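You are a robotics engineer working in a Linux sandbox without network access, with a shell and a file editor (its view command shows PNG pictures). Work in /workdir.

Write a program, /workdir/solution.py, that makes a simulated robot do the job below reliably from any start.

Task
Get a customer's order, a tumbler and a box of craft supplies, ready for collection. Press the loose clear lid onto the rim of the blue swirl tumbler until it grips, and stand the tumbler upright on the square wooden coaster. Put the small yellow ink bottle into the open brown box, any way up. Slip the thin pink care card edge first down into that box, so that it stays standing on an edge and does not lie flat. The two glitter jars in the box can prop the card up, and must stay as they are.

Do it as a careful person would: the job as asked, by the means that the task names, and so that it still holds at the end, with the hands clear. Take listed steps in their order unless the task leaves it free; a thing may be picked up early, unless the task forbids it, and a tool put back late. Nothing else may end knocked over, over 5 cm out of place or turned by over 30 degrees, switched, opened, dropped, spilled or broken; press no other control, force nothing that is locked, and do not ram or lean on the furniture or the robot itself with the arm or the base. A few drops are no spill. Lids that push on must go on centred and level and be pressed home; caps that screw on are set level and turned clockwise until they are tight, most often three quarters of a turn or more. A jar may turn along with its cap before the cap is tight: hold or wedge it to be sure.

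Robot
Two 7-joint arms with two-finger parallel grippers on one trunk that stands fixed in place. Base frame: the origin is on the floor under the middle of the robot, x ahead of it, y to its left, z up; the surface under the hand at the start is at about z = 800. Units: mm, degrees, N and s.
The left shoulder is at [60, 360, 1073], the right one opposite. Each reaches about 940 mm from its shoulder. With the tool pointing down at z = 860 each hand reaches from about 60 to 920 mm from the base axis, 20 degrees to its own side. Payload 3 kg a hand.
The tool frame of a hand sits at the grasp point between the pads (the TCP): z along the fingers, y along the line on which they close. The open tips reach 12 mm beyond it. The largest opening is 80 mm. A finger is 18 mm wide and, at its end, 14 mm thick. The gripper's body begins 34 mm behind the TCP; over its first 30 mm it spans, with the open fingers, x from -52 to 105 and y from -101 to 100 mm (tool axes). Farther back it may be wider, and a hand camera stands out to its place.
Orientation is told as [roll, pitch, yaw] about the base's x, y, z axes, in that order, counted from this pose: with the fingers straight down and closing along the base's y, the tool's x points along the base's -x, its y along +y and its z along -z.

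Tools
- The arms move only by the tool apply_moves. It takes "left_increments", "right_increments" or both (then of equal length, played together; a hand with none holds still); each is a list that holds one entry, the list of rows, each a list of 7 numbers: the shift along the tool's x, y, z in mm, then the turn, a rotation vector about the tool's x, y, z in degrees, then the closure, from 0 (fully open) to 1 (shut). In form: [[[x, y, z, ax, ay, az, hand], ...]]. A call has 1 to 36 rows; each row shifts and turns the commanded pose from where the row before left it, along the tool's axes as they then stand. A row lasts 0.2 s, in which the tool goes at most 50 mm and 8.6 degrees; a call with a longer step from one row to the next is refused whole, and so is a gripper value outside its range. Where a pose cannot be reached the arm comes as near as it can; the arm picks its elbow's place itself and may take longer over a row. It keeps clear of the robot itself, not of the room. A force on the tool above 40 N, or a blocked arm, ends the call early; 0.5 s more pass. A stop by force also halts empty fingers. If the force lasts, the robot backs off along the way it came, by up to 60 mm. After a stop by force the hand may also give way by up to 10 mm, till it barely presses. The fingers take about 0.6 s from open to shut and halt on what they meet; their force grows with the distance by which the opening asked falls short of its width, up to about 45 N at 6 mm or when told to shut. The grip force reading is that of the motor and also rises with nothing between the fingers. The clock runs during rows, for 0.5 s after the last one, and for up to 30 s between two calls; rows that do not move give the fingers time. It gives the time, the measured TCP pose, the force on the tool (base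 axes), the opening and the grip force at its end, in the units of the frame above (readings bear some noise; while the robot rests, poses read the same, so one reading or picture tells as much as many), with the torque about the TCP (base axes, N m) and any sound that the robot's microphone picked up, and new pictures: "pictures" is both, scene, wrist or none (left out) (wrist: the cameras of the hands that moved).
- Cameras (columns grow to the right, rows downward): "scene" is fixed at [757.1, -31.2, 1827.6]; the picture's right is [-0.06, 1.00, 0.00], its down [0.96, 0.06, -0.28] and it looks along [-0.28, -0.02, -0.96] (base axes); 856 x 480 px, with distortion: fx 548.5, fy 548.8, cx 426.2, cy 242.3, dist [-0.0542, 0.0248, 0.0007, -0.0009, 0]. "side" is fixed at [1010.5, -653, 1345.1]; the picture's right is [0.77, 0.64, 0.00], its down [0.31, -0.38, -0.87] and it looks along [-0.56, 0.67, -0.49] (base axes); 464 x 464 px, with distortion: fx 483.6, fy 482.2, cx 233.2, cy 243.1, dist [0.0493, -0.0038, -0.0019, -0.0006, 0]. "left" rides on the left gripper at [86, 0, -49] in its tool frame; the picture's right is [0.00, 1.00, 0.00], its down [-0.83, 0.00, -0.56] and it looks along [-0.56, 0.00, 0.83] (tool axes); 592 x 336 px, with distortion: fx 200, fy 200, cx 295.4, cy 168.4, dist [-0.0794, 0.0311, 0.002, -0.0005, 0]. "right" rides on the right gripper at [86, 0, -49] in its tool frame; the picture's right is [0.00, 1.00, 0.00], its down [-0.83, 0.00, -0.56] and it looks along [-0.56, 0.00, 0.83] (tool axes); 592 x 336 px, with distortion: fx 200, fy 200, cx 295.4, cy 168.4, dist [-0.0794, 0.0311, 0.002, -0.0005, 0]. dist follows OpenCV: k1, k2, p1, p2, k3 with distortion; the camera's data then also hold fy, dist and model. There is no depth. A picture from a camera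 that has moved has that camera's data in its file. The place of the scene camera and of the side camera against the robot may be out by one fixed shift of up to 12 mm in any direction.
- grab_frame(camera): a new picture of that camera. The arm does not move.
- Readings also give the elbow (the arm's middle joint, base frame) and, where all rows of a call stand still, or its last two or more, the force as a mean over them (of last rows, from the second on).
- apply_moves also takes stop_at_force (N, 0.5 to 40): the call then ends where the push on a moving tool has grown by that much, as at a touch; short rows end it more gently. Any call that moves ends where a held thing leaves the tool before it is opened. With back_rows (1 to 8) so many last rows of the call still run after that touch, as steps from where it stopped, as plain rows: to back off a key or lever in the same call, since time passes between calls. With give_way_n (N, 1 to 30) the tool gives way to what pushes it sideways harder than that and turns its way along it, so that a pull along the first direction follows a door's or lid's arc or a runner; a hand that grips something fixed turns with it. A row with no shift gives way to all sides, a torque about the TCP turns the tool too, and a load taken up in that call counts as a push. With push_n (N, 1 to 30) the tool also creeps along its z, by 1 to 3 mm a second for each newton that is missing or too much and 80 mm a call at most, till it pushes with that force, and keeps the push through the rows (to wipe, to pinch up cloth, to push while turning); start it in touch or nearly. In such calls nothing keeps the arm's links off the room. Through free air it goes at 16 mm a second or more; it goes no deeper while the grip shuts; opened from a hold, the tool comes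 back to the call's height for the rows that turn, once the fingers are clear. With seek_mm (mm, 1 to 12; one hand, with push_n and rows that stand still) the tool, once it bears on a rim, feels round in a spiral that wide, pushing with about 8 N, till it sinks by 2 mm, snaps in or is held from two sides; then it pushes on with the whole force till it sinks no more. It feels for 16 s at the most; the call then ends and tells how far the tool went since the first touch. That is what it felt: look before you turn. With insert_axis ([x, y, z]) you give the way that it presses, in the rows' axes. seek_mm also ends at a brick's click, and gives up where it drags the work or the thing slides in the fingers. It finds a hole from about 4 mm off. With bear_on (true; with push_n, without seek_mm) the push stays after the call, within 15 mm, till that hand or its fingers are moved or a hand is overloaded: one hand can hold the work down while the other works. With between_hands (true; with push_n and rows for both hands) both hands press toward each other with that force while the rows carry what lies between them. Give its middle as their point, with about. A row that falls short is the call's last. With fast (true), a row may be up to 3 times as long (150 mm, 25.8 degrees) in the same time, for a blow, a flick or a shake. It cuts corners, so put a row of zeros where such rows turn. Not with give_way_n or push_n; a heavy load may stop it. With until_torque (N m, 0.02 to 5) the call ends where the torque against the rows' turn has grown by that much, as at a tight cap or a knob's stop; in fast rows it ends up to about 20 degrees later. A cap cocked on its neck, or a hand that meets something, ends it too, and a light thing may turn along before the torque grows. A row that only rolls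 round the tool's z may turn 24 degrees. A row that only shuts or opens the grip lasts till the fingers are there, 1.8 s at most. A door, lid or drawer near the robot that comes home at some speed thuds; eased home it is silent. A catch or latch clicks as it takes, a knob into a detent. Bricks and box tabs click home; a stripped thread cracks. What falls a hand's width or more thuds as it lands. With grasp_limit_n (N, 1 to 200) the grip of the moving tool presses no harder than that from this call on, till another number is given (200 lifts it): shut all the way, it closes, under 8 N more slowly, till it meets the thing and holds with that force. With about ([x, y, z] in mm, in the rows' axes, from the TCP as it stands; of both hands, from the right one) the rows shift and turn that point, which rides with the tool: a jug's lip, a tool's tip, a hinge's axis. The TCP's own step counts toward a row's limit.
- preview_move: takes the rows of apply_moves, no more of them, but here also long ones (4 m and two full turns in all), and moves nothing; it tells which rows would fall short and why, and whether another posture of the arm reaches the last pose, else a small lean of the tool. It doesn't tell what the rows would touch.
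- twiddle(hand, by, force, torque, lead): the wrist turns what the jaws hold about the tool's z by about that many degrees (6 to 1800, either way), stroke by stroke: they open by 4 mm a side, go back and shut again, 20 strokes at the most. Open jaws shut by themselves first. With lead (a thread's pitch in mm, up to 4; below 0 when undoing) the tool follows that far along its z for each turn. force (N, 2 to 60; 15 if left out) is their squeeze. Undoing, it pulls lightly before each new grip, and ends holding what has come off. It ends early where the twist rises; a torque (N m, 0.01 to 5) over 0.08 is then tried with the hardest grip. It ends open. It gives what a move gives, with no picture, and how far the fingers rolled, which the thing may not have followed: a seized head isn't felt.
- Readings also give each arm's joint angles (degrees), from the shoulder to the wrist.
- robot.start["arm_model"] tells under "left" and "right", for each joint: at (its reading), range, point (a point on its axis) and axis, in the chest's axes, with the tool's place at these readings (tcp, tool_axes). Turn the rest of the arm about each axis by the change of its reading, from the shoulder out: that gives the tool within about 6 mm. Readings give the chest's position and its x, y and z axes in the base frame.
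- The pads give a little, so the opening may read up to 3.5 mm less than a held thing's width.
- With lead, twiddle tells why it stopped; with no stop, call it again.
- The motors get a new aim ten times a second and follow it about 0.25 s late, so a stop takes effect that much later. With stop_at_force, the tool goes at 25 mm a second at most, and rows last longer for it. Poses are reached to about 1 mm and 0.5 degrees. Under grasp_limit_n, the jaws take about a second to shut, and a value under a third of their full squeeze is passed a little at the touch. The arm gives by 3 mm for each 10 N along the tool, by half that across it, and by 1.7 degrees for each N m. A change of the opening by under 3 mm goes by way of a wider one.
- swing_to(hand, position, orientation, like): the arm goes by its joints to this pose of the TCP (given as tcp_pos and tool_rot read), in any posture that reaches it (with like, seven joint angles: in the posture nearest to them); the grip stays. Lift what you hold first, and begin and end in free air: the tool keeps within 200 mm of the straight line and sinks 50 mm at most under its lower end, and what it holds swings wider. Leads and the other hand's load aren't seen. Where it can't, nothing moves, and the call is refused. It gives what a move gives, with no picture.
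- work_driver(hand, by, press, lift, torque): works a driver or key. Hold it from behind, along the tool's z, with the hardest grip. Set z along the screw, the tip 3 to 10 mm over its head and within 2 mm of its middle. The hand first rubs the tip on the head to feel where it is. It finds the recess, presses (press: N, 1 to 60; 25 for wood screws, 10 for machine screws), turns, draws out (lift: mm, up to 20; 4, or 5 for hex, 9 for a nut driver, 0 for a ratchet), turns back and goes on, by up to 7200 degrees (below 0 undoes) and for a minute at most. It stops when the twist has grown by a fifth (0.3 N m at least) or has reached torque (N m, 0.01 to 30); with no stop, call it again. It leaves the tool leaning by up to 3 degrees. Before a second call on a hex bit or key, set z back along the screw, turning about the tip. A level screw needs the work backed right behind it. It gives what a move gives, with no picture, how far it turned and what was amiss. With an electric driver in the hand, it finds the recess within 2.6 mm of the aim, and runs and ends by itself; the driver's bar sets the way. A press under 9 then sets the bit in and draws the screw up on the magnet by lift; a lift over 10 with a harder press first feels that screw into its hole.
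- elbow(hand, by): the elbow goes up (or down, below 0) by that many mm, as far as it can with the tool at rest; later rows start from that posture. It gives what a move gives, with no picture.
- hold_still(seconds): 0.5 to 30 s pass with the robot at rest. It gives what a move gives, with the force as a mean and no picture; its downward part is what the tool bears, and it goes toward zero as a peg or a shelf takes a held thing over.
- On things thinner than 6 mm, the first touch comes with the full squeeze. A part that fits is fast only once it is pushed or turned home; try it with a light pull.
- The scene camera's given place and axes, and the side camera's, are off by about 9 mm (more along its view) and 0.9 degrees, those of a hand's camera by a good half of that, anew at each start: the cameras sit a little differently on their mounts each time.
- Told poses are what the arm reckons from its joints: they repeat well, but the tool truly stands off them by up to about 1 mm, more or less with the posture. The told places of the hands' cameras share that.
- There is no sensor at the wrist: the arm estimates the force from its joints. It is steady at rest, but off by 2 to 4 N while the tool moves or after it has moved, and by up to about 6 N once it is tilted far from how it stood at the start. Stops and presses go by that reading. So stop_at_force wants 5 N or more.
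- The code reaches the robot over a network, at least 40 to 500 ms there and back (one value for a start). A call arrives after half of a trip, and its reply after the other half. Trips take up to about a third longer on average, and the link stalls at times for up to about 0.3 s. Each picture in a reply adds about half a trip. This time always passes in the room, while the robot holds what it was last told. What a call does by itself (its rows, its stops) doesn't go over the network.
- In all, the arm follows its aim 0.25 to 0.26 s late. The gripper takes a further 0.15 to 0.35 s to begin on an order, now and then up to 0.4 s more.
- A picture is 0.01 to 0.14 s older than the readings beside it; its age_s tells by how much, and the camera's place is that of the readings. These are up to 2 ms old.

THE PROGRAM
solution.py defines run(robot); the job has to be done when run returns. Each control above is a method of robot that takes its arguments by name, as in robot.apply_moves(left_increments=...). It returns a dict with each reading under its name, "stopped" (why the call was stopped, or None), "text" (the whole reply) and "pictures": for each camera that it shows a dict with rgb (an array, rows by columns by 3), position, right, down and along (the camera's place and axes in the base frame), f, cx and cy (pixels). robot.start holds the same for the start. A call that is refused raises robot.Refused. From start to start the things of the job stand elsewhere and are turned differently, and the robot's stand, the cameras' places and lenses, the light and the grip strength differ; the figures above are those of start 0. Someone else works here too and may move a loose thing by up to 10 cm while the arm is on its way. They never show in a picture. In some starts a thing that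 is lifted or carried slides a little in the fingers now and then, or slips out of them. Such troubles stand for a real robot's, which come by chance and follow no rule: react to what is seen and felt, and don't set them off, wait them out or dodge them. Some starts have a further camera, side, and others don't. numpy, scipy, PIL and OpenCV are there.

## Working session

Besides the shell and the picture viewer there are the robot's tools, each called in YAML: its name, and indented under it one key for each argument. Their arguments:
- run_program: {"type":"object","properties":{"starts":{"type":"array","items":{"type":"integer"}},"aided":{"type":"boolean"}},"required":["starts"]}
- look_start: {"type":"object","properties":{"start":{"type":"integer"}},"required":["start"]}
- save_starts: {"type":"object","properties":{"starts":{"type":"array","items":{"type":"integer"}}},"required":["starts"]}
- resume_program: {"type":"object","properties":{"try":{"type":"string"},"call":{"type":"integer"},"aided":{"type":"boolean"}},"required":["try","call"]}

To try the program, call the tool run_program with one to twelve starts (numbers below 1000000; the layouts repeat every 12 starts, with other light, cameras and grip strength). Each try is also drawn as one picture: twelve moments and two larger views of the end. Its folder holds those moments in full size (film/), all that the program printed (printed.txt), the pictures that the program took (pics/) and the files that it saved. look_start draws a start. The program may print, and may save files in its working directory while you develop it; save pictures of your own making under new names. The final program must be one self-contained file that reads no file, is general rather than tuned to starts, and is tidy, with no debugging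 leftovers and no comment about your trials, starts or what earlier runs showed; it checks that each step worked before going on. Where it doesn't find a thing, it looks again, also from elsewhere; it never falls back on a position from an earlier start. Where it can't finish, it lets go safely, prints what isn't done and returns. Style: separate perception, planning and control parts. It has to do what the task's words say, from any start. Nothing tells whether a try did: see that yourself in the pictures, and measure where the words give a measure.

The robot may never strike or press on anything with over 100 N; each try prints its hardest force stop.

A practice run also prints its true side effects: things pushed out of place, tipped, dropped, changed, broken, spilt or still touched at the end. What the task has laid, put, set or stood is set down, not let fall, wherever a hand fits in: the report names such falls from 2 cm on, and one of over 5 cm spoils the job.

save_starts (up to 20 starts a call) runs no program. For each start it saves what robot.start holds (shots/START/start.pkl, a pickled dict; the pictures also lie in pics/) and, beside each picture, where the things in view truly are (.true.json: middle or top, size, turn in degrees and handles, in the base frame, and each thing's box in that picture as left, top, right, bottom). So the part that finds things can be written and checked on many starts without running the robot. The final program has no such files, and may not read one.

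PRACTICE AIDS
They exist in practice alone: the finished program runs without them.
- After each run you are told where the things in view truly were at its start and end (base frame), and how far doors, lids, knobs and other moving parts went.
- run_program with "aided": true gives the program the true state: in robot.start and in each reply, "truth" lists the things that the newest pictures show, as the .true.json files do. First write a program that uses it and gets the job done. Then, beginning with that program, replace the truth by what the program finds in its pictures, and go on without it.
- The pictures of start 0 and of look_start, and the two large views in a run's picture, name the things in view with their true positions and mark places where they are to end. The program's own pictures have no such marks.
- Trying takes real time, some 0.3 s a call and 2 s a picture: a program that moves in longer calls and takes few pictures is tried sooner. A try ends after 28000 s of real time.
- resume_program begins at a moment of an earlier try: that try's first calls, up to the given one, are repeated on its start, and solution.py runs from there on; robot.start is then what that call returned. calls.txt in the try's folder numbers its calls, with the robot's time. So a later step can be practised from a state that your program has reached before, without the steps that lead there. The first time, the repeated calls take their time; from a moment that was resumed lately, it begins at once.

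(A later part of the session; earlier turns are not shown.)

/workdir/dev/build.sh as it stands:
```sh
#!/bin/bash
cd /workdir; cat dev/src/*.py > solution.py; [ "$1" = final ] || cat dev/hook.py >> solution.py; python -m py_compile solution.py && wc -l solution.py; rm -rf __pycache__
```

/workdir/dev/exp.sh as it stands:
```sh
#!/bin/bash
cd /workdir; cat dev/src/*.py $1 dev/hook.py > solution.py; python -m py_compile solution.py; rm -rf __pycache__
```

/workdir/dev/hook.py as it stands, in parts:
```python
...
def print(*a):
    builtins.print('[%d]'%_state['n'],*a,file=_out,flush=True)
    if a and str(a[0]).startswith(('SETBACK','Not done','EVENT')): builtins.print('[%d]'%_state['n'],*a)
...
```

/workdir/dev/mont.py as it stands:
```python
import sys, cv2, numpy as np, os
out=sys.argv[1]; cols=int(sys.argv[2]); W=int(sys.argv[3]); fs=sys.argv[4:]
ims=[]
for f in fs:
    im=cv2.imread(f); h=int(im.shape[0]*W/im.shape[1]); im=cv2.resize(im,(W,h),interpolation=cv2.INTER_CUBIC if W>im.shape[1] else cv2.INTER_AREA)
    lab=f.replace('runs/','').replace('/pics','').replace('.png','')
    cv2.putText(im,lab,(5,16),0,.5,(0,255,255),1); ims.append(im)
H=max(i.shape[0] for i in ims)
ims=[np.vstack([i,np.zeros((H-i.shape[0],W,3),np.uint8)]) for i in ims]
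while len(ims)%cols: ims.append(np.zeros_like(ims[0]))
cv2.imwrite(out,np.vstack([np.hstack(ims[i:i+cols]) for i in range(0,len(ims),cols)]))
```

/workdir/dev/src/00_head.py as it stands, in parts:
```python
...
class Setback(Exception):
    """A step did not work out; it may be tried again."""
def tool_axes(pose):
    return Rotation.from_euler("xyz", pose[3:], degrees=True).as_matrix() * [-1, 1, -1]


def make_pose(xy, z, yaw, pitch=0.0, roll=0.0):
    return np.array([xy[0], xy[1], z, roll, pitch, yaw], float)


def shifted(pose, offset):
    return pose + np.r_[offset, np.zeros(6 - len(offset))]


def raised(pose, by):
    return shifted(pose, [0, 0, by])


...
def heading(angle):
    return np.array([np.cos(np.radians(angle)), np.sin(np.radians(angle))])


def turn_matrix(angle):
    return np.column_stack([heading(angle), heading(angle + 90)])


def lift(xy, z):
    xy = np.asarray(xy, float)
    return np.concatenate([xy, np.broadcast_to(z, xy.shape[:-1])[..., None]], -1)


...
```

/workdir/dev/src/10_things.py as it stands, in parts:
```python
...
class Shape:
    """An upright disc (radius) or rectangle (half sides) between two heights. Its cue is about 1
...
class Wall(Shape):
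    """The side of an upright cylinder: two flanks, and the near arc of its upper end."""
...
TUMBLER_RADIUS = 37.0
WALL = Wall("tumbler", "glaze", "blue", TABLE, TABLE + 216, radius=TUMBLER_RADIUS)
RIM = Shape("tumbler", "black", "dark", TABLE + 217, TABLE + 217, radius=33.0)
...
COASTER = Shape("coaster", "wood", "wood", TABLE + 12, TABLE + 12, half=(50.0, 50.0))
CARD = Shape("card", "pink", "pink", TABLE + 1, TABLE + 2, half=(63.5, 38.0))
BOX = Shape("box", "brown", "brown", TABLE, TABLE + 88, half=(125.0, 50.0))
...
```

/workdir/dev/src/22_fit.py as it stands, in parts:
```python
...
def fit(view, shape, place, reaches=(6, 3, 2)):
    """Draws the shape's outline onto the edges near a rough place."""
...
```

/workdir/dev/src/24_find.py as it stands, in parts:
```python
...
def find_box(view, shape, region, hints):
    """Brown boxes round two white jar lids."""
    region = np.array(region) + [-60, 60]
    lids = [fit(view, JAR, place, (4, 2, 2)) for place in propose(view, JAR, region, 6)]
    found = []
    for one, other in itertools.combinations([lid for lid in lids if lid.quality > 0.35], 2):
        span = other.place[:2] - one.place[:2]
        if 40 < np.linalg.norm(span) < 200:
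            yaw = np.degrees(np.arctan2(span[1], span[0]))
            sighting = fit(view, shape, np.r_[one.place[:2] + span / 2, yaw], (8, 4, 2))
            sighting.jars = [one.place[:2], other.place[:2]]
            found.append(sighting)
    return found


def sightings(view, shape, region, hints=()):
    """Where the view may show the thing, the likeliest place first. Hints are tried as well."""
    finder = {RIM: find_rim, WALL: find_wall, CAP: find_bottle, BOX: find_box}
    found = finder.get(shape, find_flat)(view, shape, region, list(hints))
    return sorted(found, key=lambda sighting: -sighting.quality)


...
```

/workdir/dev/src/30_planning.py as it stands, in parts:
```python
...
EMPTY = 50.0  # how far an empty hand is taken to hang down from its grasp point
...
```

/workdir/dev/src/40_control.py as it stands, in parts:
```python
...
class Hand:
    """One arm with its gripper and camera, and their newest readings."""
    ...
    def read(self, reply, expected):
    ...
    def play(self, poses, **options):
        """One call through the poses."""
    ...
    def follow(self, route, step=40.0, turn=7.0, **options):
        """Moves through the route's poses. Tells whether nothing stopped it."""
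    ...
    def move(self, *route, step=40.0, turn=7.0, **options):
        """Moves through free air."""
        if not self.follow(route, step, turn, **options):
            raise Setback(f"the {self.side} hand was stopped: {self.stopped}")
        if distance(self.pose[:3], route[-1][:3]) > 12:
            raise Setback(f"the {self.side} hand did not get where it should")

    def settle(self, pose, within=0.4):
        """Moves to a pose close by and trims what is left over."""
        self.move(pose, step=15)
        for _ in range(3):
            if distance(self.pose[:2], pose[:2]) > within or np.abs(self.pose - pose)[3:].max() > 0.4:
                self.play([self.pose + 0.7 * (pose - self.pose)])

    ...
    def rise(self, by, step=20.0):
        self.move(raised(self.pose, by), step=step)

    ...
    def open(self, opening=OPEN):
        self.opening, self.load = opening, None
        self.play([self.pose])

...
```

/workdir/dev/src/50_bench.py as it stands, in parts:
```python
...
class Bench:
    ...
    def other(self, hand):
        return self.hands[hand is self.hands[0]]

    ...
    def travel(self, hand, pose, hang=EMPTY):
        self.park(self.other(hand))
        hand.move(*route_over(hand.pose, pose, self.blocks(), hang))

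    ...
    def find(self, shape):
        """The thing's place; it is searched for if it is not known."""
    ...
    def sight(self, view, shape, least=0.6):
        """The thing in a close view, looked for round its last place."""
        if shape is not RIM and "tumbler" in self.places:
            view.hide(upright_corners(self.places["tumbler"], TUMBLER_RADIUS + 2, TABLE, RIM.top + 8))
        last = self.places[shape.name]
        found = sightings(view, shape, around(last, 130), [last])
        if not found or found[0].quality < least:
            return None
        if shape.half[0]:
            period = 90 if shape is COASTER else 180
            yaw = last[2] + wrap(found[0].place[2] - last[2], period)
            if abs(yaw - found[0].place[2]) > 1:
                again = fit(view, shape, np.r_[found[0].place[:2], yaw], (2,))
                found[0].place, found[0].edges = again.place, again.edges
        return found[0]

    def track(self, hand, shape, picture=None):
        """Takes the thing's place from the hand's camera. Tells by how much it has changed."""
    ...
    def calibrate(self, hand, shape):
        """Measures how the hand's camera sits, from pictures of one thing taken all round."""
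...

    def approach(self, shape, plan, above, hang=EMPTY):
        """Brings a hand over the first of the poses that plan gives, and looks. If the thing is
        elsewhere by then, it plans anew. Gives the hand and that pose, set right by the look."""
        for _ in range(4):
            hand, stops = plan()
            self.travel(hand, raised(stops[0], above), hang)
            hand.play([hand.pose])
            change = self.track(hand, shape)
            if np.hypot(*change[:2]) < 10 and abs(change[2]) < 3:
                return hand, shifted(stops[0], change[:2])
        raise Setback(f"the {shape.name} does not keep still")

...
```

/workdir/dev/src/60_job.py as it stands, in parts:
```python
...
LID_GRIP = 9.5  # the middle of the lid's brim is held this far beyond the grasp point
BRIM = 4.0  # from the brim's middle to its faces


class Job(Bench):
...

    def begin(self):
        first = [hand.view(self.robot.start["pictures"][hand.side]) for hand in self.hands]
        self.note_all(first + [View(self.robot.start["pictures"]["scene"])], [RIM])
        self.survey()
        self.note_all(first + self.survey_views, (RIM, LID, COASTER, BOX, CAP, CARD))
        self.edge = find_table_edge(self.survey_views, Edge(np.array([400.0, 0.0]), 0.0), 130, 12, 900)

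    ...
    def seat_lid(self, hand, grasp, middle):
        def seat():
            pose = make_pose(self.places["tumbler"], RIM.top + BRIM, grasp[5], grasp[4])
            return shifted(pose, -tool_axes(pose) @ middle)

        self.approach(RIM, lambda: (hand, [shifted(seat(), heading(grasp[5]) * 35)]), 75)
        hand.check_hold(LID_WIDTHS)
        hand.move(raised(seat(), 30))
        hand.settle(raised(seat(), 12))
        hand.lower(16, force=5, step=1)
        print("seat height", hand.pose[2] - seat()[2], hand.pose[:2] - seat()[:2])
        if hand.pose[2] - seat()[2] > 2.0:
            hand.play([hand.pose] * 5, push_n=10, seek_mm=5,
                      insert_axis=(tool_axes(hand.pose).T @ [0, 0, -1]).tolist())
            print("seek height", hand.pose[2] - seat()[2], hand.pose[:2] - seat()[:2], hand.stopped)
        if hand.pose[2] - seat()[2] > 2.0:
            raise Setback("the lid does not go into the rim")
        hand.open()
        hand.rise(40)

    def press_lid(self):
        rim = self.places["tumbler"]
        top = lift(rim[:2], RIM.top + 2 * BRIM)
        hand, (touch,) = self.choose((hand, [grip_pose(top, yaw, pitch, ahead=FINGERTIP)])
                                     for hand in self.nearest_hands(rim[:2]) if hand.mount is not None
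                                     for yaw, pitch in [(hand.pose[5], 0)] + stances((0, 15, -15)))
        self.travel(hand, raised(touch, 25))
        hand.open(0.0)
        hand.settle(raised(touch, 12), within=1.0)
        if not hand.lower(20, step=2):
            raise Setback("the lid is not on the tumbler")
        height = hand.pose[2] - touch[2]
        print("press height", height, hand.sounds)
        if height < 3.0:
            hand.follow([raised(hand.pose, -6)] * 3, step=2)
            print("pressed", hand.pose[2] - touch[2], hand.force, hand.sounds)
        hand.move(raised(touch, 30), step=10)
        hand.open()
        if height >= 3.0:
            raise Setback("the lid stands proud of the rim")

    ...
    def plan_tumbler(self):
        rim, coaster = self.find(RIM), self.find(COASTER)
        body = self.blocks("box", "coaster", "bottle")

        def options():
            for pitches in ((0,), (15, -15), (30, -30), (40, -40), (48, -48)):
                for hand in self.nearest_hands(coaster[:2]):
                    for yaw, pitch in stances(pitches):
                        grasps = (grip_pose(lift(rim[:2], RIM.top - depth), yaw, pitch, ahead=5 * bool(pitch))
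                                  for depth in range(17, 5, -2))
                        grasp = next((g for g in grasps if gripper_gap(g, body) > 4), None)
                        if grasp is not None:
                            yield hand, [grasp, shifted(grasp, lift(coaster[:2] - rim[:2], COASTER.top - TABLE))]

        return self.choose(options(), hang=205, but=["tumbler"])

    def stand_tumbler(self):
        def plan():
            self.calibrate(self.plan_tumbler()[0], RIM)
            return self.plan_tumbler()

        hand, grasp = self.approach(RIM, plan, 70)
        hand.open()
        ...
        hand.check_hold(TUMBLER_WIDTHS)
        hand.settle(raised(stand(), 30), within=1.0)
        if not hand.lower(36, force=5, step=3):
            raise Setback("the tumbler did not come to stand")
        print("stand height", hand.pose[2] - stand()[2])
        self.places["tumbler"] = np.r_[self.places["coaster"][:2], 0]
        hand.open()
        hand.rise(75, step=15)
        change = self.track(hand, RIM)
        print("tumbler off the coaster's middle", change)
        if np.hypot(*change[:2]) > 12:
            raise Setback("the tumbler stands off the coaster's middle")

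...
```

```bash
cd /workdir/dev; cut -c1-150 ../runs/016_start25/trace.txt | grep -v END
```

```text
[1]       true lid [ 522.   58. 1034.  -90.    7.]  in right [-0.6 -0.2 14.2] w 73.5
[5]       true tumbler [524.  60. 909.  29.   1.]  in right [ -2.7   0.6 123.4] w 73.5
[5]       true lid [ 523.   59. 1019.  -90.    1.]  in right [-1.   0.1 13.4] w 73.5
[6]       true tumbler [525.  62. 908.  29.   0.] 
[6]       true lid [ 523.   59. 1032.  -90.    1.]  in right [-1.3 -0.1 13.8] w 73.5
[7]       true lid [ 524.   59. 1034.  -90.    7.]  in right [-0.8 -0.3 14.4] w 73.5
[8]       true lid [ 525.   59. 1026.  -90.    8.]  in right [-0.8 -0.2 14.2] w 73.5
[8]        apply_moves stopped: stopped in row 8 (right hand): the force on the tool changed by as much as was asked; the commanded pose now lies on t
[9]       true lid [ 525.   59. 1039.  -90.    8.]  in right [-0.9 -0.3 13.7] w 73.5
[10]       true lid [ 526.   60. 1033.  -90.    7.]  in right [-1.  -0.5 14.3] w 73.5
[11]       true tumbler [528.  62. 909.  29.   2.]  in right [ -7.    1.8 129.3] w 73.5
[11]       true lid [ 532.   63. 1024.  -90.    3.]  in right [-1.1 -0.2 14.4] w 73.5
[11]        apply_moves stopped: stopped in row 15 (right hand): the force on the tool changed by as much as was asked; the commanded pose now lies on
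[12]       true tumbler [525.  62. 908.  29.   0.] 
[12]       true lid [ 533.   63. 1038.  -90.    2.]  in right [-1.2 -0.1 14.1] w 73.5
[12] EVENT -2 -2: True 1.4 p 0.2 | 0 -2: False 9.2 p 7.2 | 2 -2: False 7.4 p 4.9
[13]       true lid [ 521.   59. 1034.  -90.    5.]  in right [-0.7 -0.8 14.2] w 73.5
[17]       true lid [ 528.   63. 1024.  -90.    2.]  in right [-1.3 -0.2 13.4] w 73.5
[17]        apply_moves stopped: stopped in row 16 (right hand): the force on the tool changed by as much as was asked; the commanded pose now lies on
[18]       true lid [ 528.   62. 1038.  -90.    2.]  in right [-1.4 -0.9 13.5] w 73.5
[19]       true lid [ 524.   61. 1034.  -90.    4.]  in right [-1.   0.  13.8] w 73.5
[23]       true lid [ 525.   62. 1019.  -91.    2.]  in right [-1.5  0.1 14. ] w 73.5
[24]       true lid [ 525.   62. 1032.  -91.    2.]  in right [-1.2 -0.  14.5] w 73.5
[25]       true lid [ 524.   62. 1034.  -90.    5.]  in right [-0.9  0.3 13.7] w 73.5
[26]       true lid [ 526.   61. 1034.  -90.    5.]  in right [-1.1 -0.7 13.5] w 73.5
[27]       true lid [ 525.   62. 1035.  -91.    5.]  in right [-0.6 -0.2 13.9] w 73.5
[28]       true lid [ 525.   62. 1033.  -90.    5.]  in right [-1.1 -0.1 14.4] w 73.5
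[29]       true lid [ 527.   63. 1019.  -91.    2.]  in right [-0.9 -0.3 13.6] w 73.5
[30]       true lid [ 526.   63. 1032.  -91.    2.]  in right [-1.   0.2 13.9] w 73.5
[30] EVENT -2 0: False 6.5 p 4.6 | 0 0: True 2.0 p -0.1 | 2 0: True 1.6 p 0.3
[31]       true lid [ 521.   61. 1035.  -90.    5.]  in right [-0.6 -0.  13.8] w 73.5
[32]       true lid [ 521.   62. 1033.  -90.    5.]  in right [-1.3 -0.3 13.8] w 73.5
[33]       true lid [ 520.   61. 1034.  -90.    5.]  in right [-1.  -1.  14.2] w 73.5
[35]       true lid [ 526.   64. 1023.  -91.    0.]  in right [-1.2 -0.1 14.2] w 73.5
[35]        apply_moves stopped: stopped in row 17 (right hand): the force on the tool changed by as much as was asked; the commanded pose now lies on
[36]       true lid [ 527.   64. 1037.  -91.    0.]  in right [-0.9 -0.5 14.2] w 73.5
[37]       true lid [ 522.   63. 1034.  -90.    5.]  in right [-1.2  0.1 14. ] w 73.5
[39]       true lid [ 525.   63. 1019.  -91.    2.]  in right [-0.8 -0.6 13.3] w 73.5
[40]       true lid [ 524.   64. 1032.  -91.    2.]  in right [-0.9  0.  13.6] w 73.5
[41]       true lid [ 524.   63. 1034.  -90.    5.]  in right [-0.7 -0.1 13.5] w 73.5
[43]       true tumbler [528.  64. 909.  29.   2.] 
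[43]       true lid [ 530.   67. 1026.  -91.    5.]  in right [-1.2 -0.8 13.1] w 73.5
[43]        apply_moves stopped: stopped in row 14 (right hand): the force on the tool changed by as much as was asked; the commanded pose now lies on
[44]       true tumbler [525.  62. 908.  29.   0.] 
[44]       true lid [ 530.   67. 1040.  -91.    4.]  in right [-1.4  0.  13.2] w 73.5
[44] EVENT -2 2: False 6.2 p 2.4 | 0 2: True 1.3 p -0.0 | 2 2: False 8.2 p 6.5
```

```bash
cd /workdir/dev; cat > e1.py <<'E'

def run(robot):
    h=Hand(robot,'right'); h.opening=0.0
    yaw=30.0; L=np.array([-33.0,0,21.0]); T=13
    def at(c,out,z,tilt):
        p=make_pose(c+heading(yaw)*(33+out),RIM.top+z,yaw,tilt)
        return shifted(p,-tool_axes(p)@L)
    for dy in (0,-2,2):
        row=[]
        for dx in (0,-2,2):
            c=np.array([524.0,61.3])+turn_matrix(yaw)@[dx,dy]
            h.settle(at(c,-7,6,T))
            r=''
            for p in [at(c,-7,-3,T),at(c,3,-3,T),at(c,3,-4,0),at(c,0,-5.5,0)]:
                a=h.follow([p],step=1.5,turn=1.3,stop_at_force=7); r+='.' if a else 'X'
                print('   stage',h.pose-p,h.force)
                if not a: break
            row.append('%d %d: %s %.1f p %.1f'%(dx,dy,r,h.pose[2]-at(c,0,-7,0)[2],h.pose[4]))
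            h.move(raised(h.pose,14),step=4)
        print('EVENT',' | '.join(row))
E
./exp.sh dev/e1.py
```

```text
(no output)
```

resume_program:
  try: "014_start25"
  call: 35
  aided: true

```text
start 25: the program ran to its end; ended at 144 s after 60 calls; force stops 0; side effects: done tumbler/cap is still touched; picture: runs/017_start25/film.png
truly, at the start (base frame, mm): blue swirl tumbler middle [525.0, 62.0, 908.0], turned 29.0 degrees; wooden coaster middle [940.0, -269.0, 806.0], turned -126.0 degrees; yellow ink bottle middle [570.0, 290.0, 843.0], turned 0.0 degrees; packing box middle [650.0, 50.0, 844.0], turned -90.0 degrees; care card middle [470.0, 257.0, 801.0], turned 134.0 degrees; gift carton top [650.0, 50.0, 804.0], turned -90.0 degrees; ink bottle cap middle [570.0, 290.0, 873.0], turned 0.0 degrees; ink bottle cap middle [715.0, -246.0, 873.0], turned -86.0 degrees; ink bottle cap middle [711.0, -301.0, 873.0], turned -71.0 degrees; ink bottle cap middle [710.0, -358.0, 873.0], turned -70.0 degrees; ink bottle cap middle [797.0, -273.0, 873.0], turned -89.0 degrees; turner switch middle [850.0, 354.0, 941.0], turned to -12.0 degrees (shut -12.0, open 12.0); white ink bottle middle [715.0, -246.0, 843.0], turned -86.0 degrees; lid middle [650.0, 95.0, 887.0], turned -90.0 degrees; ink bottle cap middle [713.0, -419.0, 873.0], turned -90.0 degrees; lid middle [650.0, 5.0, 887.0], turned -90.0 degrees
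truly, at the end (base frame, mm): blue swirl tumbler middle [526.0, 62.0, 908.0], turned 29.0 degrees; wooden coaster middle [940.0, -269.0, 806.0], turned -126.0 degrees; yellow ink bottle middle [570.0, 290.0, 843.0], turned 0.0 degrees; packing box middle [650.0, 50.0, 844.0], turned -90.0 degrees; care card middle [470.0, 257.0, 801.0], turned 134.0 degrees; gift carton top [650.0, 50.0, 804.0], turned -90.0 degrees; tumbler lid middle [525.0, 64.0, 1032.0], turned -91.0 degrees; lid middle [650.0, 95.0, 887.0], turned -90.0 degrees; lid middle [650.0, 5.0, 887.0], turned -90.0 degrees; glitter jar middle [650.0, 95.0, 847.0], turned -90.0 degrees; glitter jar middle [650.0, 5.0, 847.0], turned -90.0 degrees; ink bottle cap middle [570.0, 290.0, 873.0], turned 0.0 degrees; turner arm middle [850.0, 145.0, 896.0], turned 90.0 degrees; black tumbler middle [850.0, 34.0, 895.0], turned 90.0 degrees; ink bottle cap middle [715.0, -246.0, 873.0], turned -86.0 degrees; white ink bottle middle [715.0, -246.0, 843.0], turned -86.0 degrees
truly, parts that move: turner switch turns from -12 (shut) to 12 (open) degrees: -12 at the start, -12 to -12 on the way, -12 at the end
[21] EVENT 0 0: .... 1.2 p -0.3 | -2 0: .... 1.3 p 0.2 | 2 0: .... 1.4 p 0.0
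[42] EVENT 0 -2: .... 1.4 p 0.1 | -2 -2: ..X 7.2 p 1.9 | 2 -2: .... 1.6 p 0.2
[60] EVENT 0 2: .... 0.9 p -0.0 | -2 2: ..X 8.4 p 5.2 | 2 2: .... 2.0 p 0.2
```

```bash
cd /workdir/dev; cut -c1-130 ../runs/017_start25/trace.txt | grep -v END | sed -n '1,14p;44,62p'; sed -i 's/at(c,3,-3,T),at(c,3,-4,0)/at(c,5,-3,T),at(c,5.5,-4,0)/' e1.py; ./exp.sh dev/e1.py
```

```text
[1]       true lid [ 520.   59. 1037.  -90.   14.]  in right [-0.3 -0.4 14.3] w 73.5
[3]       true lid [ 521.   60. 1028.  -90.   14.]  in right [-0.7  0.1 13.9] w 73.5
[3]    stage [ 0.3  0.6 -0.2 -0.4  0.  -0. ] [-0.6 -1.7 -0.7]
[4]       true lid [ 530.   64. 1028.  -90.   14.]  in right [-1.   0.1 14.5] w 73.5
[4]    stage [ 0.7 -0.6  0.4  0.2  0.   0.1] [-0.8 -1.3  0.2]
[5]       true lid [ 527.   63. 1020.  -91.    1.]  in right [-0.5 -0.4 13.7] w 73.5
[5]    stage [-0.2  0.3 -0.3 -0.1  0.2 -0.2] [ 0.  -1.4  0.4]
[6]       true lid [ 524.   62. 1018.  -91.    0.]  in right [-0.9  0.  14.2] w 73.5
[6]    stage [-0.8  0.1 -0.3  0.3 -0.3 -0.2] [ 1.1 -1.4  0.6]
[7]       true lid [ 524.   61. 1033.  -91.    0.]  in right [-0.5 -0.4 13.4] w 73.5
[8]       true lid [ 519.   59. 1037.  -89.   14.]  in right [-0.8  0.  14. ] w 73.5
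[11]       true lid [ 519.   59. 1029.  -90.   14.]  in right [-1.1 -0.1 13.6] w 73.5
[11]    stage [-0.3  0.5  0.6  0.   0.1 -0.2] [ 0.2 -1.4  1.5]
[12]       true lid [ 528.   63. 1028.  -90.   14.]  in right [-1.  -0.4 13.6] w 73.5
[28]    stage [ 0.2 -0.5 -0.1 -0.   0.1  0.1] [ 0.8 -0.1  0.3]
[29]       true tumbler [525.  62. 908.  29.   0.] 
[29]       true lid [ 526.   59. 1032.  -90.    1.]  in right [-0.5 -0.6 14.3] w 73.5
[30]       true lid [ 519.   57. 1037.  -90.   14.]  in right [-1.2  0.1 14.4] w 73.5
[33]       true lid [ 520.   56. 1028.  -90.   14.]  in right [-0.6 -0.7 14. ] w 73.5
[33]    stage [-0.1 -0.1 -0.1  0.2  0.1  0. ] [ 1.1 -1.3  2. ]
[34]       true lid [ 529.   61. 1028.  -90.   13.]  in right [-1.3 -0.7 14.1] w 73.5
[34]    stage [-0.5 -0.3  0.1 -0.2 -0.3 -0.1] [-0.8 -0.3  0.9]
[35]       true lid [ 529.   61. 1024.  -91.    1.]  in right [-1.1 -0.2 14.2] w 73.5
[35]        apply_moves stopped: stopped in row 11 (right hand): the force on the tool changed by as much as was asked; the comman
[35]    stage [ 2.5  0.7  4.2  0.3  1.9 -0.4] [ 0.5 -1.3  2.6]
[36]       true tumbler [525.  62. 908.  29.   0.] 
[36]       true lid [ 529.   61. 1038.  -91.    0.]  in right [-0.8 -0.9 13.8] w 73.5
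[37]       true lid [ 524.   58. 1037.  -90.   12.]  in right [-1.  -0.8 14. ] w 73.5
[38]       true lid [ 524.   58. 1027.  -90.   12.]  in right [-1.  -0.6 14.5] w 73.5
[38]    stage [ 0.1 -0.2 -0.5 -0.2 -0.1 -0. ] [ 0.1 -0.7  2.5]
[39]       true tumbler [528.  62. 909.  29.   1.] 
[39]       true lid [ 533.   64. 1028.  -91.   12.]  in right [-1.4 -0.3 13.9] w 73.5
[39]    stage [ 0.2  0.1  0.   0.4 -0.1 -0.4] [-0.8 -2.4 -0.6]
```

resume_program:
  try: "014_start25"
  call: 35
  aided: true

```text
start 25: the program ran to its end; ended at 155 s after 64 calls; force stops 0; side effects: done tumbler/cap is still touched; picture: runs/018_start25/film.png
truly, at the start (base frame, mm): blue swirl tumbler middle [525.0, 62.0, 908.0], turned 29.0 degrees; wooden coaster middle [940.0, -269.0, 806.0], turned -126.0 degrees; yellow ink bottle middle [570.0, 290.0, 843.0], turned 0.0 degrees; packing box middle [650.0, 50.0, 844.0], turned -90.0 degrees; care card middle [470.0, 257.0, 801.0], turned 134.0 degrees; gift carton top [650.0, 50.0, 804.0], turned -90.0 degrees; ink bottle cap middle [570.0, 290.0, 873.0], turned 0.0 degrees; ink bottle cap middle [715.0, -246.0, 873.0], turned -86.0 degrees; ink bottle cap middle [711.0, -301.0, 873.0], turned -71.0 degrees; ink bottle cap middle [710.0, -358.0, 873.0], turned -70.0 degrees; ink bottle cap middle [797.0, -273.0, 873.0], turned -89.0 degrees; turner switch middle [850.0, 354.0, 941.0], turned to -12.0 degrees (shut -12.0, open 12.0); white ink bottle middle [715.0, -246.0, 843.0], turned -86.0 degrees; lid middle [650.0, 95.0, 887.0], turned -90.0 degrees; ink bottle cap middle [713.0, -419.0, 873.0], turned -90.0 degrees; lid middle [650.0, 5.0, 887.0], turned -90.0 degrees
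truly, at the end (base frame, mm): blue swirl tumbler middle [526.0, 62.0, 908.0], turned 29.0 degrees; wooden coaster middle [940.0, -269.0, 806.0], turned -126.0 degrees; yellow ink bottle middle [570.0, 290.0, 843.0], turned 0.0 degrees; packing box middle [650.0, 50.0, 844.0], turned -90.0 degrees; care card middle [470.0, 257.0, 801.0], turned 134.0 degrees; gift carton top [650.0, 50.0, 804.0], turned -90.0 degrees; tumbler lid middle [526.0, 65.0, 1032.0], turned -97.0 degrees; lid middle [650.0, 95.0, 887.0], turned -90.0 degrees; lid middle [650.0, 5.0, 887.0], turned -90.0 degrees; glitter jar middle [650.0, 95.0, 847.0], turned -90.0 degrees; glitter jar middle [650.0, 5.0, 847.0], turned -90.0 degrees; ink bottle cap middle [570.0, 290.0, 873.0], turned 0.0 degrees; turner arm middle [850.0, 145.0, 896.0], turned 90.0 degrees; black tumbler middle [850.0, 34.0, 895.0], turned 90.0 degrees; ink bottle cap middle [715.0, -246.0, 873.0], turned -86.0 degrees; white ink bottle middle [715.0, -246.0, 843.0], turned -86.0 degrees
truly, parts that move: turner switch turns from -12 (shut) to 12 (open) degrees: -12 at the start, -12 to -12 on the way, -12 at the end
[19] EVENT 0 0: .... 1.2 p 0.2 | -2 0: .... 1.8 p 0.2 | 2 0: .... 1.4 p -0.2
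[45] EVENT 0 -2: .... 1.3 p -0.2 | -2 -2: .... 1.4 p 0.1 | 2 -2: .... 1.5 p 0.1
[64] EVENT 0 2: .... 2.1 p 0.0 | -2 2: .... 1.8 p -0.1 | 2 2: .... 1.6 p 0.1
```

```bash
cd /workdir/dev; python - <<'E'
s=open('src/60_job.py').read()
a=s.index("        hand.move(raised(seat(), 30))"); b=s.index("    def press_lid")
s=s[:a]+'''        rim, yaw = self.places["tumbler"][:2], grasp[5]
        level = make_pose(rim, 0, yaw, grasp[4])
        toe = middle + lift(heading(yaw) * RIM.radius, -BRIM - PLUG) @ tool_axes(level)

        def tilted(ahead, height, tilt):
            pose = make_pose(rim + heading(yaw) * (RIM.radius + ahead), RIM.top + height, yaw, grasp[4] + tilt)
            return shifted(pose, -tool_axes(pose) @ toe)

        hand.move(tilted(-7, 30, 13))
        for attempt in range(3):
            hand.settle(tilted(-7, 7, 13), within=0.7)
            way = [tilted(-7, -3, 13), tilted(5, -3, 13), tilted(5.5, -4, 0), tilted(0, -5.5, 0)]
            hand.follow(way, step=1.5, turn=1.3, stop_at_force=7)
            print("seat", hand.pose - way[-1])
            if hand.pose[2] - way[-1][2] < 2.0 and abs(hand.pose[4] - grasp[4]) < 1.5:
                break
            hand.rise(14, step=4)
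        else:
            raise Setback("the lid does not go into the rim")
        hand.settle(way[-1], within=0.7)
        hand.open()
        hand.rise(40)
        self.tumbler = WALL

'''+s[b:]
s=s.replace("BRIM = 4.0  # from the brim's middle to its faces\n","BRIM = 4.0  # from the brim's middle to its faces\nPLUG = 7.5  # how far the lid reaches into the tumbler\n")
s=s.replace('''        rim, coaster = self.find(RIM), self.find(COASTER)''','''        rim, coaster = self.find(self.tumbler), self.find(COASTER)''')
s=s.replace('''            self.calibrate(self.plan_tumbler()[0], RIM)
            return self.plan_tumbler()

        hand, grasp = self.approach(RIM, plan, 70)''','''            self.calibrate(self.plan_tumbler()[0], COASTER)
            return self.plan_tumbler()

        hand, grasp = self.approach(WALL, plan, 70, back=80)''')
s=s.replace('''        change = self.track(hand, RIM)
''','''        hand.move(shifted(hand.pose, -80 * heading(grasp[5])))
        hand.play([hand.pose])
        change = self.track(hand, WALL)
''')
s=s.replace('''    def begin(self):
''','''    def begin(self):
        self.tumbler = RIM
''')
open('src/60_job.py','w').write(s)
s=open('src/50_bench.py').read()
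s=s.replace("def approach(self, shape, plan, above, hang=EMPTY):","def approach(self, shape, plan, above, hang=EMPTY, back=0.0):")
s=s.replace("self.travel(hand, raised(stops[0], above), hang)","self.travel(hand, shifted(stops[0], lift(-back * heading(stops[0][5]), above)), hang)")
s=s.replace('if shape is not RIM and "tumbler" in self.places','if shape.name != "tumbler" and "tumbler" in self.places')
open('src/50_bench.py','w').write(s)
E
./build.sh
```

```text
1408 solution.py
```

run_program:
  starts: [28,25]
  aided: true

```text
start 28: the program ran to its end; ended at 171 s after 102 calls; force stops 0; side effects: ink yellow/cap is still touched; picture: runs/019_start28/film.png
truly, at the start (base frame, mm): blue swirl tumbler middle [539.0, -324.0, 908.0], turned -177.0 degrees; wooden coaster middle [654.0, -236.0, 806.0], turned -85.0 degrees; yellow ink bottle middle [620.0, 290.0, 843.0], turned 0.0 degrees; packing box middle [700.0, 50.0, 844.0], turned -90.0 degrees; care card middle [560.0, 140.0, 801.0], turned -66.0 degrees; gift carton top [700.0, 50.0, 804.0], turned -90.0 degrees; lid middle [700.0, 95.0, 887.0], turned -90.0 degrees; ink bottle cap middle [620.0, 290.0, 873.0], turned 0.0 degrees; lid middle [700.0, 5.0, 887.0], turned -90.0 degrees; glitter jar middle [700.0, 95.0, 847.0], turned -90.0 degrees; glitter jar middle [700.0, 5.0, 847.0], turned -90.0 degrees
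truly, at the end (base frame, mm): blue swirl tumbler middle [653.0, -238.0, 920.0], turned -178.0 degrees; wooden coaster middle [654.0, -236.0, 806.0], turned -85.0 degrees; yellow ink bottle middle [696.0, 136.0, 987.0], turned 0.0 degrees; packing box middle [700.0, 50.0, 844.0], turned -90.0 degrees; care card middle [560.0, 140.0, 801.0], turned -66.0 degrees; ink bottle cap middle [697.0, 136.0, 1017.0], turned 0.0 degrees; lid middle [700.0, 95.0, 887.0], turned -90.0 degrees; glitter jar middle [700.0, 95.0, 847.0], turned -90.0 degrees; lid middle [700.0, 5.0, 887.0], turned -90.0 degrees; glitter jar middle [700.0, 5.0, 847.0], turned -90.0 degrees; turner arm middle [900.0, 145.0, 896.0], turned 90.0 degrees; black tumbler middle [900.0, 34.0, 895.0], turned 90.0 degrees; drive socket middle [900.0, 303.0, 896.0], turned to 0.0 degrees (shut 0.0, open 360.0); cup turner middle [899.0, 233.0, 869.0], turned -90.0 degrees; turner switch middle [900.0, 354.0, 941.0], turned to -12.0 degrees (shut -12.0, open 12.0); parchment sheet middle [915.0, -11.0, 801.0], its own corners [[752.0, 172.0, 800.0], [774.0, -212.0, 805.0], [1079.0, -194.0, 805.0], [1056.0, 190.0, 800.0]], 100% lying open
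truly, parts that move: drive socket turns from 0 (shut) to 360 (open) degrees: 0 at the start, 0 to 0 on the way, 0 at the end; turner switch turns from -12 (shut) to 12 (open) degrees: -12 at the start, -12 to -12 on the way, -12 at the end
[102] SETBACK pack_bottle the box is not where it was thought to be

start 25: the program ran to its end; ended at 91 s after 64 calls; force stops 0; side effects: done tumbler/cap is still touched; blue swirl tumbler was let fall 4 cm into its place; picture: runs/019_start25/film.png
truly, at the start (base frame, mm): blue swirl tumbler middle [525.0, 62.0, 908.0], turned 29.0 degrees; wooden coaster middle [940.0, -269.0, 806.0], turned -126.0 degrees; yellow ink bottle middle [570.0, 290.0, 843.0], turned 0.0 degrees; packing box middle [650.0, 50.0, 844.0], turned -90.0 degrees; care card middle [470.0, 257.0, 801.0], turned 134.0 degrees; gift carton top [650.0, 50.0, 804.0], turned -90.0 degrees; ink bottle cap middle [570.0, 290.0, 873.0], turned 0.0 degrees; ink bottle cap middle [715.0, -246.0, 873.0], turned -86.0 degrees; ink bottle cap middle [711.0, -301.0, 873.0], turned -71.0 degrees; ink bottle cap middle [710.0, -358.0, 873.0], turned -70.0 degrees; ink bottle cap middle [797.0, -273.0, 873.0], turned -89.0 degrees; turner switch middle [850.0, 354.0, 941.0], turned to -12.0 degrees (shut -12.0, open 12.0); white ink bottle middle [715.0, -246.0, 843.0], turned -86.0 degrees; lid middle [650.0, 95.0, 887.0], turned -90.0 degrees; ink bottle cap middle [713.0, -419.0, 873.0], turned -90.0 degrees; lid middle [650.0, 5.0, 887.0], turned -90.0 degrees
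truly, at the end (base frame, mm): blue swirl tumbler middle [526.0, 66.0, 908.0], turned 24.0 degrees; wooden coaster middle [940.0, -269.0, 806.0], turned -126.0 degrees; yellow ink bottle middle [570.0, 290.0, 843.0], turned 0.0 degrees; packing box middle [650.0, 50.0, 844.0], turned -90.0 degrees; care card middle [470.0, 257.0, 801.0], turned 134.0 degrees; gift carton top [650.0, 50.0, 804.0], turned -90.0 degrees; tumbler lid middle [928.0, -269.0, 1140.0], turned -97.0 degrees; ink bottle cap middle [797.0, -273.0, 873.0], turned -89.0 degrees; green foam arm middle [1175.0, -426.0, 975.0], turned -90.0 degrees; dial middle [1050.0, -220.0, 848.0], turned to 0.0 degrees (shut 0.0, open 355.0); red ink bottle middle [797.0, -273.0, 843.0], turned -89.0 degrees; ink bottle cap middle [715.0, -246.0, 873.0], turned -86.0 degrees; ink bottle cap middle [796.0, -437.0, 873.0], turned -102.0 degrees; ink bottle cap middle [711.0, -301.0, 873.0], turned -71.0 degrees; kitchen timer middle [1050.0, -220.0, 817.0], turned -90.0 degrees; ink bottle cap middle [710.0, -358.0, 873.0], turned -70.0 degrees
truly, parts that move: turner switch turns from -12 (shut) to 12 (open) degrees: -12 at the start, -12 to -12 on the way, -12 at the end; drive socket turns from 0 (shut) to 360 (open) degrees: 0 at the start, 0 to 0 on the way, 0 at the end; dial turns from 0 (shut) to 355 (open) degrees: 0 at the start, 0 to 0 on the way, 0 at the end
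[64] SETBACK stand_tumbler the coaster is not where it was thought to be
```

```bash
cd /workdir; sed -n '/seat/,$p' runs/019_start25/trace.txt | cut -c1-170; echo; sed -n '/seat/,$p' runs/019_start28/trace.txt | cut -c1-150;  python dev/mont.py dev/m.png 2 800 $(ls runs/019_start25/pics/*.png | tail -2) $(ls runs/019_start28/pics/*.png | tail -2)
```

```text
[39] seat [ 0.7  0.1 -0.9 -0.4 -0.2 -0.1]
[41]       true lid [ 525.   62. 1018.  -97.    0.]  in right [ 0.  -0.4 14.8] w 80.1
[43]    at right [ 524.    62.7 1062.8    0.1   -0.3   30. ] [  5.  18.  41. 101. -13.  65.  21.]
[46]        apply_moves stopped: stopped in row 8 (right hand): the force on the tool changed by as much as was asked; the commanded pose now lies on the row's line, as f
[46] press height 0.20000000000004547 snap
[47] pressed 0.2999999999999545 [ 1.  -2.4 12.1] snap
[50]    at right [ 442.    63.  1080.7    0.   -29.8    0. ] [  6.  -6.  45. 128. -30.  41.  72.]
[52]    see tumbler (array([522.4,  62. ,  -0. ]), 'q 0.72', 'err', array([-2.6, -0. ]))
[61]       true tumbler [525.  62. 928.  29.   0.]  in right [45.7 -0.4 91.4] w 72.6
[61]       true lid [ 525.   62. 1038.  -97.    0.]  in right [-8.6 -0.4 -4.3] w 72.6
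[62]       true tumbler [526.  66. 908.  24.   0.] 
[62]       true lid [ 928. -269. 1140.  -97.    1.]  in right [-7.7  0.5 -4.1] w 72.3
[62]        apply_moves stopped: None heard: pop
[62]    at right [ 923.4 -269.5 1132.6   -0.3  -30.2    0. ] [ -4.  55.  28.  38. -30.  61.  14.]
[64]    see coaster None
[64] SETBACK stand_tumbler the coaster is not where it was thought to be
[64] END {'tumbler': array([526.,  66., 908.,  24.,   0.]), 'coaster': array([ 940., -269.,  806., -126.,    0.]), 'bottle': array([570., 290., 843.,   0.,   0.]), 'box':

[44] seat [-0.2  0.2 -0.5 -0.   0.1  0.3]
[48]    at right [ 538.5 -323.8 1062.1    0.1    0.2   -0. ] [  8. -11.  -3. 132.  -1.  59.   5.]
[51]        apply_moves stopped: stopped in row 9 (right hand): the force on the tool changed by as much as was asked; the commanded pose now lies on 
[51] press height -0.2999999999999545 snap
[52] pressed -0.2999999999999545 [-2.9 -3.6 12.7] snap
[55]    at right [ 458.1 -323.8 1070.3    0.1    0.3   -0.1] [  8. -26.  -2. 145.  -1.  61.   6.]
[57]    see tumbler (array([ 538.1, -324. ,    0. ]), 'q 0.89', 'err', array([-0.9,  0. ]))
[63]       true tumbler [ 539. -324.  928. -177.    0.]  in right [-0.8 -0.2 91.9] w 72.2
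[63]       true lid [ 539. -324. 1037.  -97.    0.]  in right [ -1.2   0.  -17.1] w 72.2
[64]       true tumbler [ 652. -241. 1028. -177.    0.]  in right [ 0.   0.7 91.7] w 72.2
[64]       true lid [ 653. -241. 1137.  -97.    0.]  in right [ -0.8   0.5 -17.3] w 72.2
[64]    at right [ 652.2 -241.5 1119.7   -0.1    0.1    0.3] [ 10.   8.   1. 101.  -0.  71.  11.]
[66]    see coaster (array([ 652. , -236.7,    4.8]), 'q 0.95', 'err', array([-2. , -0.7]))
[67]       true tumbler [ 653. -237.  951. -178.    0.]  in right [-1.  -0.2 91.9] w 72.2
[67]       true lid [ 653. -236. 1060.  -97.    0.]  in right [ -0.8   0.6 -17.1] w 72.2
[68]       true tumbler [ 653. -237.  920. -178.    0.]  in right [-0.2  0.4 92.4] w 72.2
[68]       true lid [ 654. -237. 1030.  -97.    0.]  in right [ -1.    0.2 -17.6] w 72.2
[68]        apply_moves stopped: stopped in row 12 (right hand): the force on the tool changed by as much as was asked; the commanded pose now lies on
[68] stand height 0.39999999999997726
[73]    see tumbler (array([ 662.7, -237.8,   -0. ]), 'q 0.74', 'err', array([9.7, 0.2]))
[73] tumbler off the coaster's middle [10.8 -1.  -0. ]
[75]    at left [ 559.3  130.2 1059.6    0.     0.1    0.1] [ 14.   1.  11. 119.  -0.  60.  25.]
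[77]    see card (array([561.2, 139.1, 114.6]), 'q 1.00', 'err', array([ 1.2, -0.9]))
[77]    see card (array([561.2, 139.1, 114.6]), 'q 1.00', 'err', array([ 1.2, -0.9]))
[78]    at left [560.7 139.  960.7  -0.2  -0.1  44.8] [ 15.   8.   9. 126.  -2.  46.  70.]
[80]    see card (array([561.2, 140.6, 114.6]), 'q 1.00', 'err', array([1.2, 0.6]))
[80]    see card (array([561.2, 140.6, 114.6]), 'q 1.00', 'err', array([1.2, 0.6]))
[81]    at left [561.9 141.1 960.3  -0.1   0.2 -59.8] [  8.   8.  16. 126.  -3.  46. -34.]
[83]    see card (array([561.1, 138.2, 114.6]), 'q 1.00', 'err', array([ 1.1, -1.8]))
[83]    see card (array([561.1, 138.2, 114.6]), 'q 1.00', 'err', array([ 1.1, -1.8]))
[84]    at left [ 560.4  137.9  960.3   -0.1    0.1 -165.2] [   2.    9.   23.  126.   -5.   46. -138.]
[86]    see card (array([558.8, 138.8, 114.6]), 'q 1.00', 'err', array([-1.2, -1.2]))
[86]    see card (array([558.8, 138.8, 114.6]), 'q 1.00', 'err', array([-1.2, -1.2]))
[87]    at left [617.9 279.  963.8   0.2  -0.1 -89.9] [ -2.  10.  11. 122.  -2.  47. -80.]
[89]    see bottle (array([619.8, 289.8,  -0. ]), 'q 1.00', 'err', array([-0.2, -0.2]))
[90]    at left [619.1 289.4 963.9  -0.6   0.  -90. ] [ -3.  11.  10. 122.  -2.  48. -81.]
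[92]    see bottle (array([619.9, 289.9,   0. ]), 'q 1.00', 'err', array([-0.1, -0.1]))
[99]       true bottle [621. 290. 863.   0.   1.]  in left [-0.1  0.2 21. ] w 21.6
[100]       true bottle [696. 136. 986.   0.   1.]  in left [ 0.7 -0.4 21.3] w 21.6
[100]    at left [ 696.4  135.3 1007.3   -0.1   -0.   -89.9] [  7.  26.  14.  93.  -7.  62. -66.]
[102]    see box None
[102] SETBACK pack_bottle the box is not where it was thought to be
[102] END {'tumbler': array([ 653., -238.,  920., -178.,    0.]), 'coaster': array([ 654., -236.,  806.,  -85.,    0.]), 'bottle': array([696., 136., 
```

View /workdir/dev/m.png

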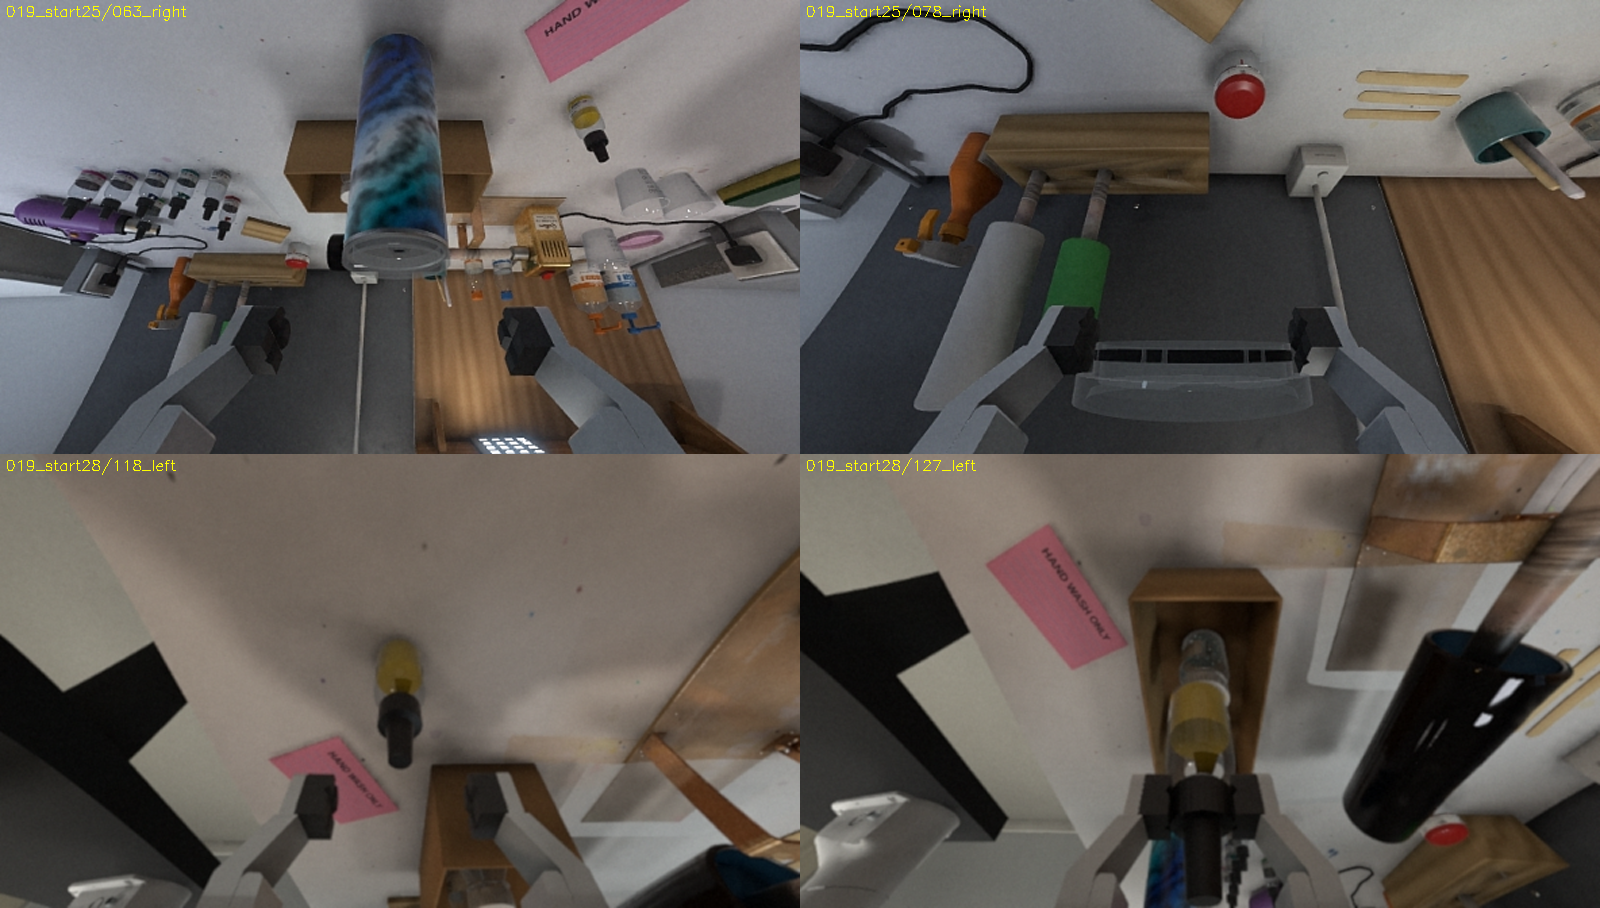

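```bash
cd /workdir/dev; python - <<'E'
s=open('src/24_find.py').read()
s=s.replace('''            sighting.jars = [one.place[:2], other.place[:2]]
            found.append(sighting)
    return found
''','''            sighting.jars = [one.place[:2], other.place[:2]]
            found.append(sighting)
    if not any(sighting.quality > 0.6 for sighting in found):
        found += [fit(view, shape, place, (8, 4, 2)) for place in hints]
    return found
''')
s=s.replace("finder = {RIM: find_rim, WALL: find_wall,","finder = {RIM: find_rim, WALL: find_wall, RAISED_WALL: find_wall,")
open('src/24_find.py','w').write(s)
s=open('src/10_things.py').read()
s=s.replace('''CARD = Shape(''','''RAISED_WALL = Wall("tumbler", "glaze", "blue", COASTER.top, COASTER.top + 216, radius=TUMBLER_RADIUS)
CARD = Shape(''')
open('src/10_things.py','w').write(s)
s=open('src/60_job.py').read()
s=s.replace("change = self.track(hand, WALL)","change = self.track(hand, RAISED_WALL)")
s=s.replace("((0,), (15, -15), (30, -30), (40, -40), (48, -48))","((0,), (10, -10))")
open('src/60_job.py','w').write(s)
E
./build.sh
```

```text
1411 solution.py
```

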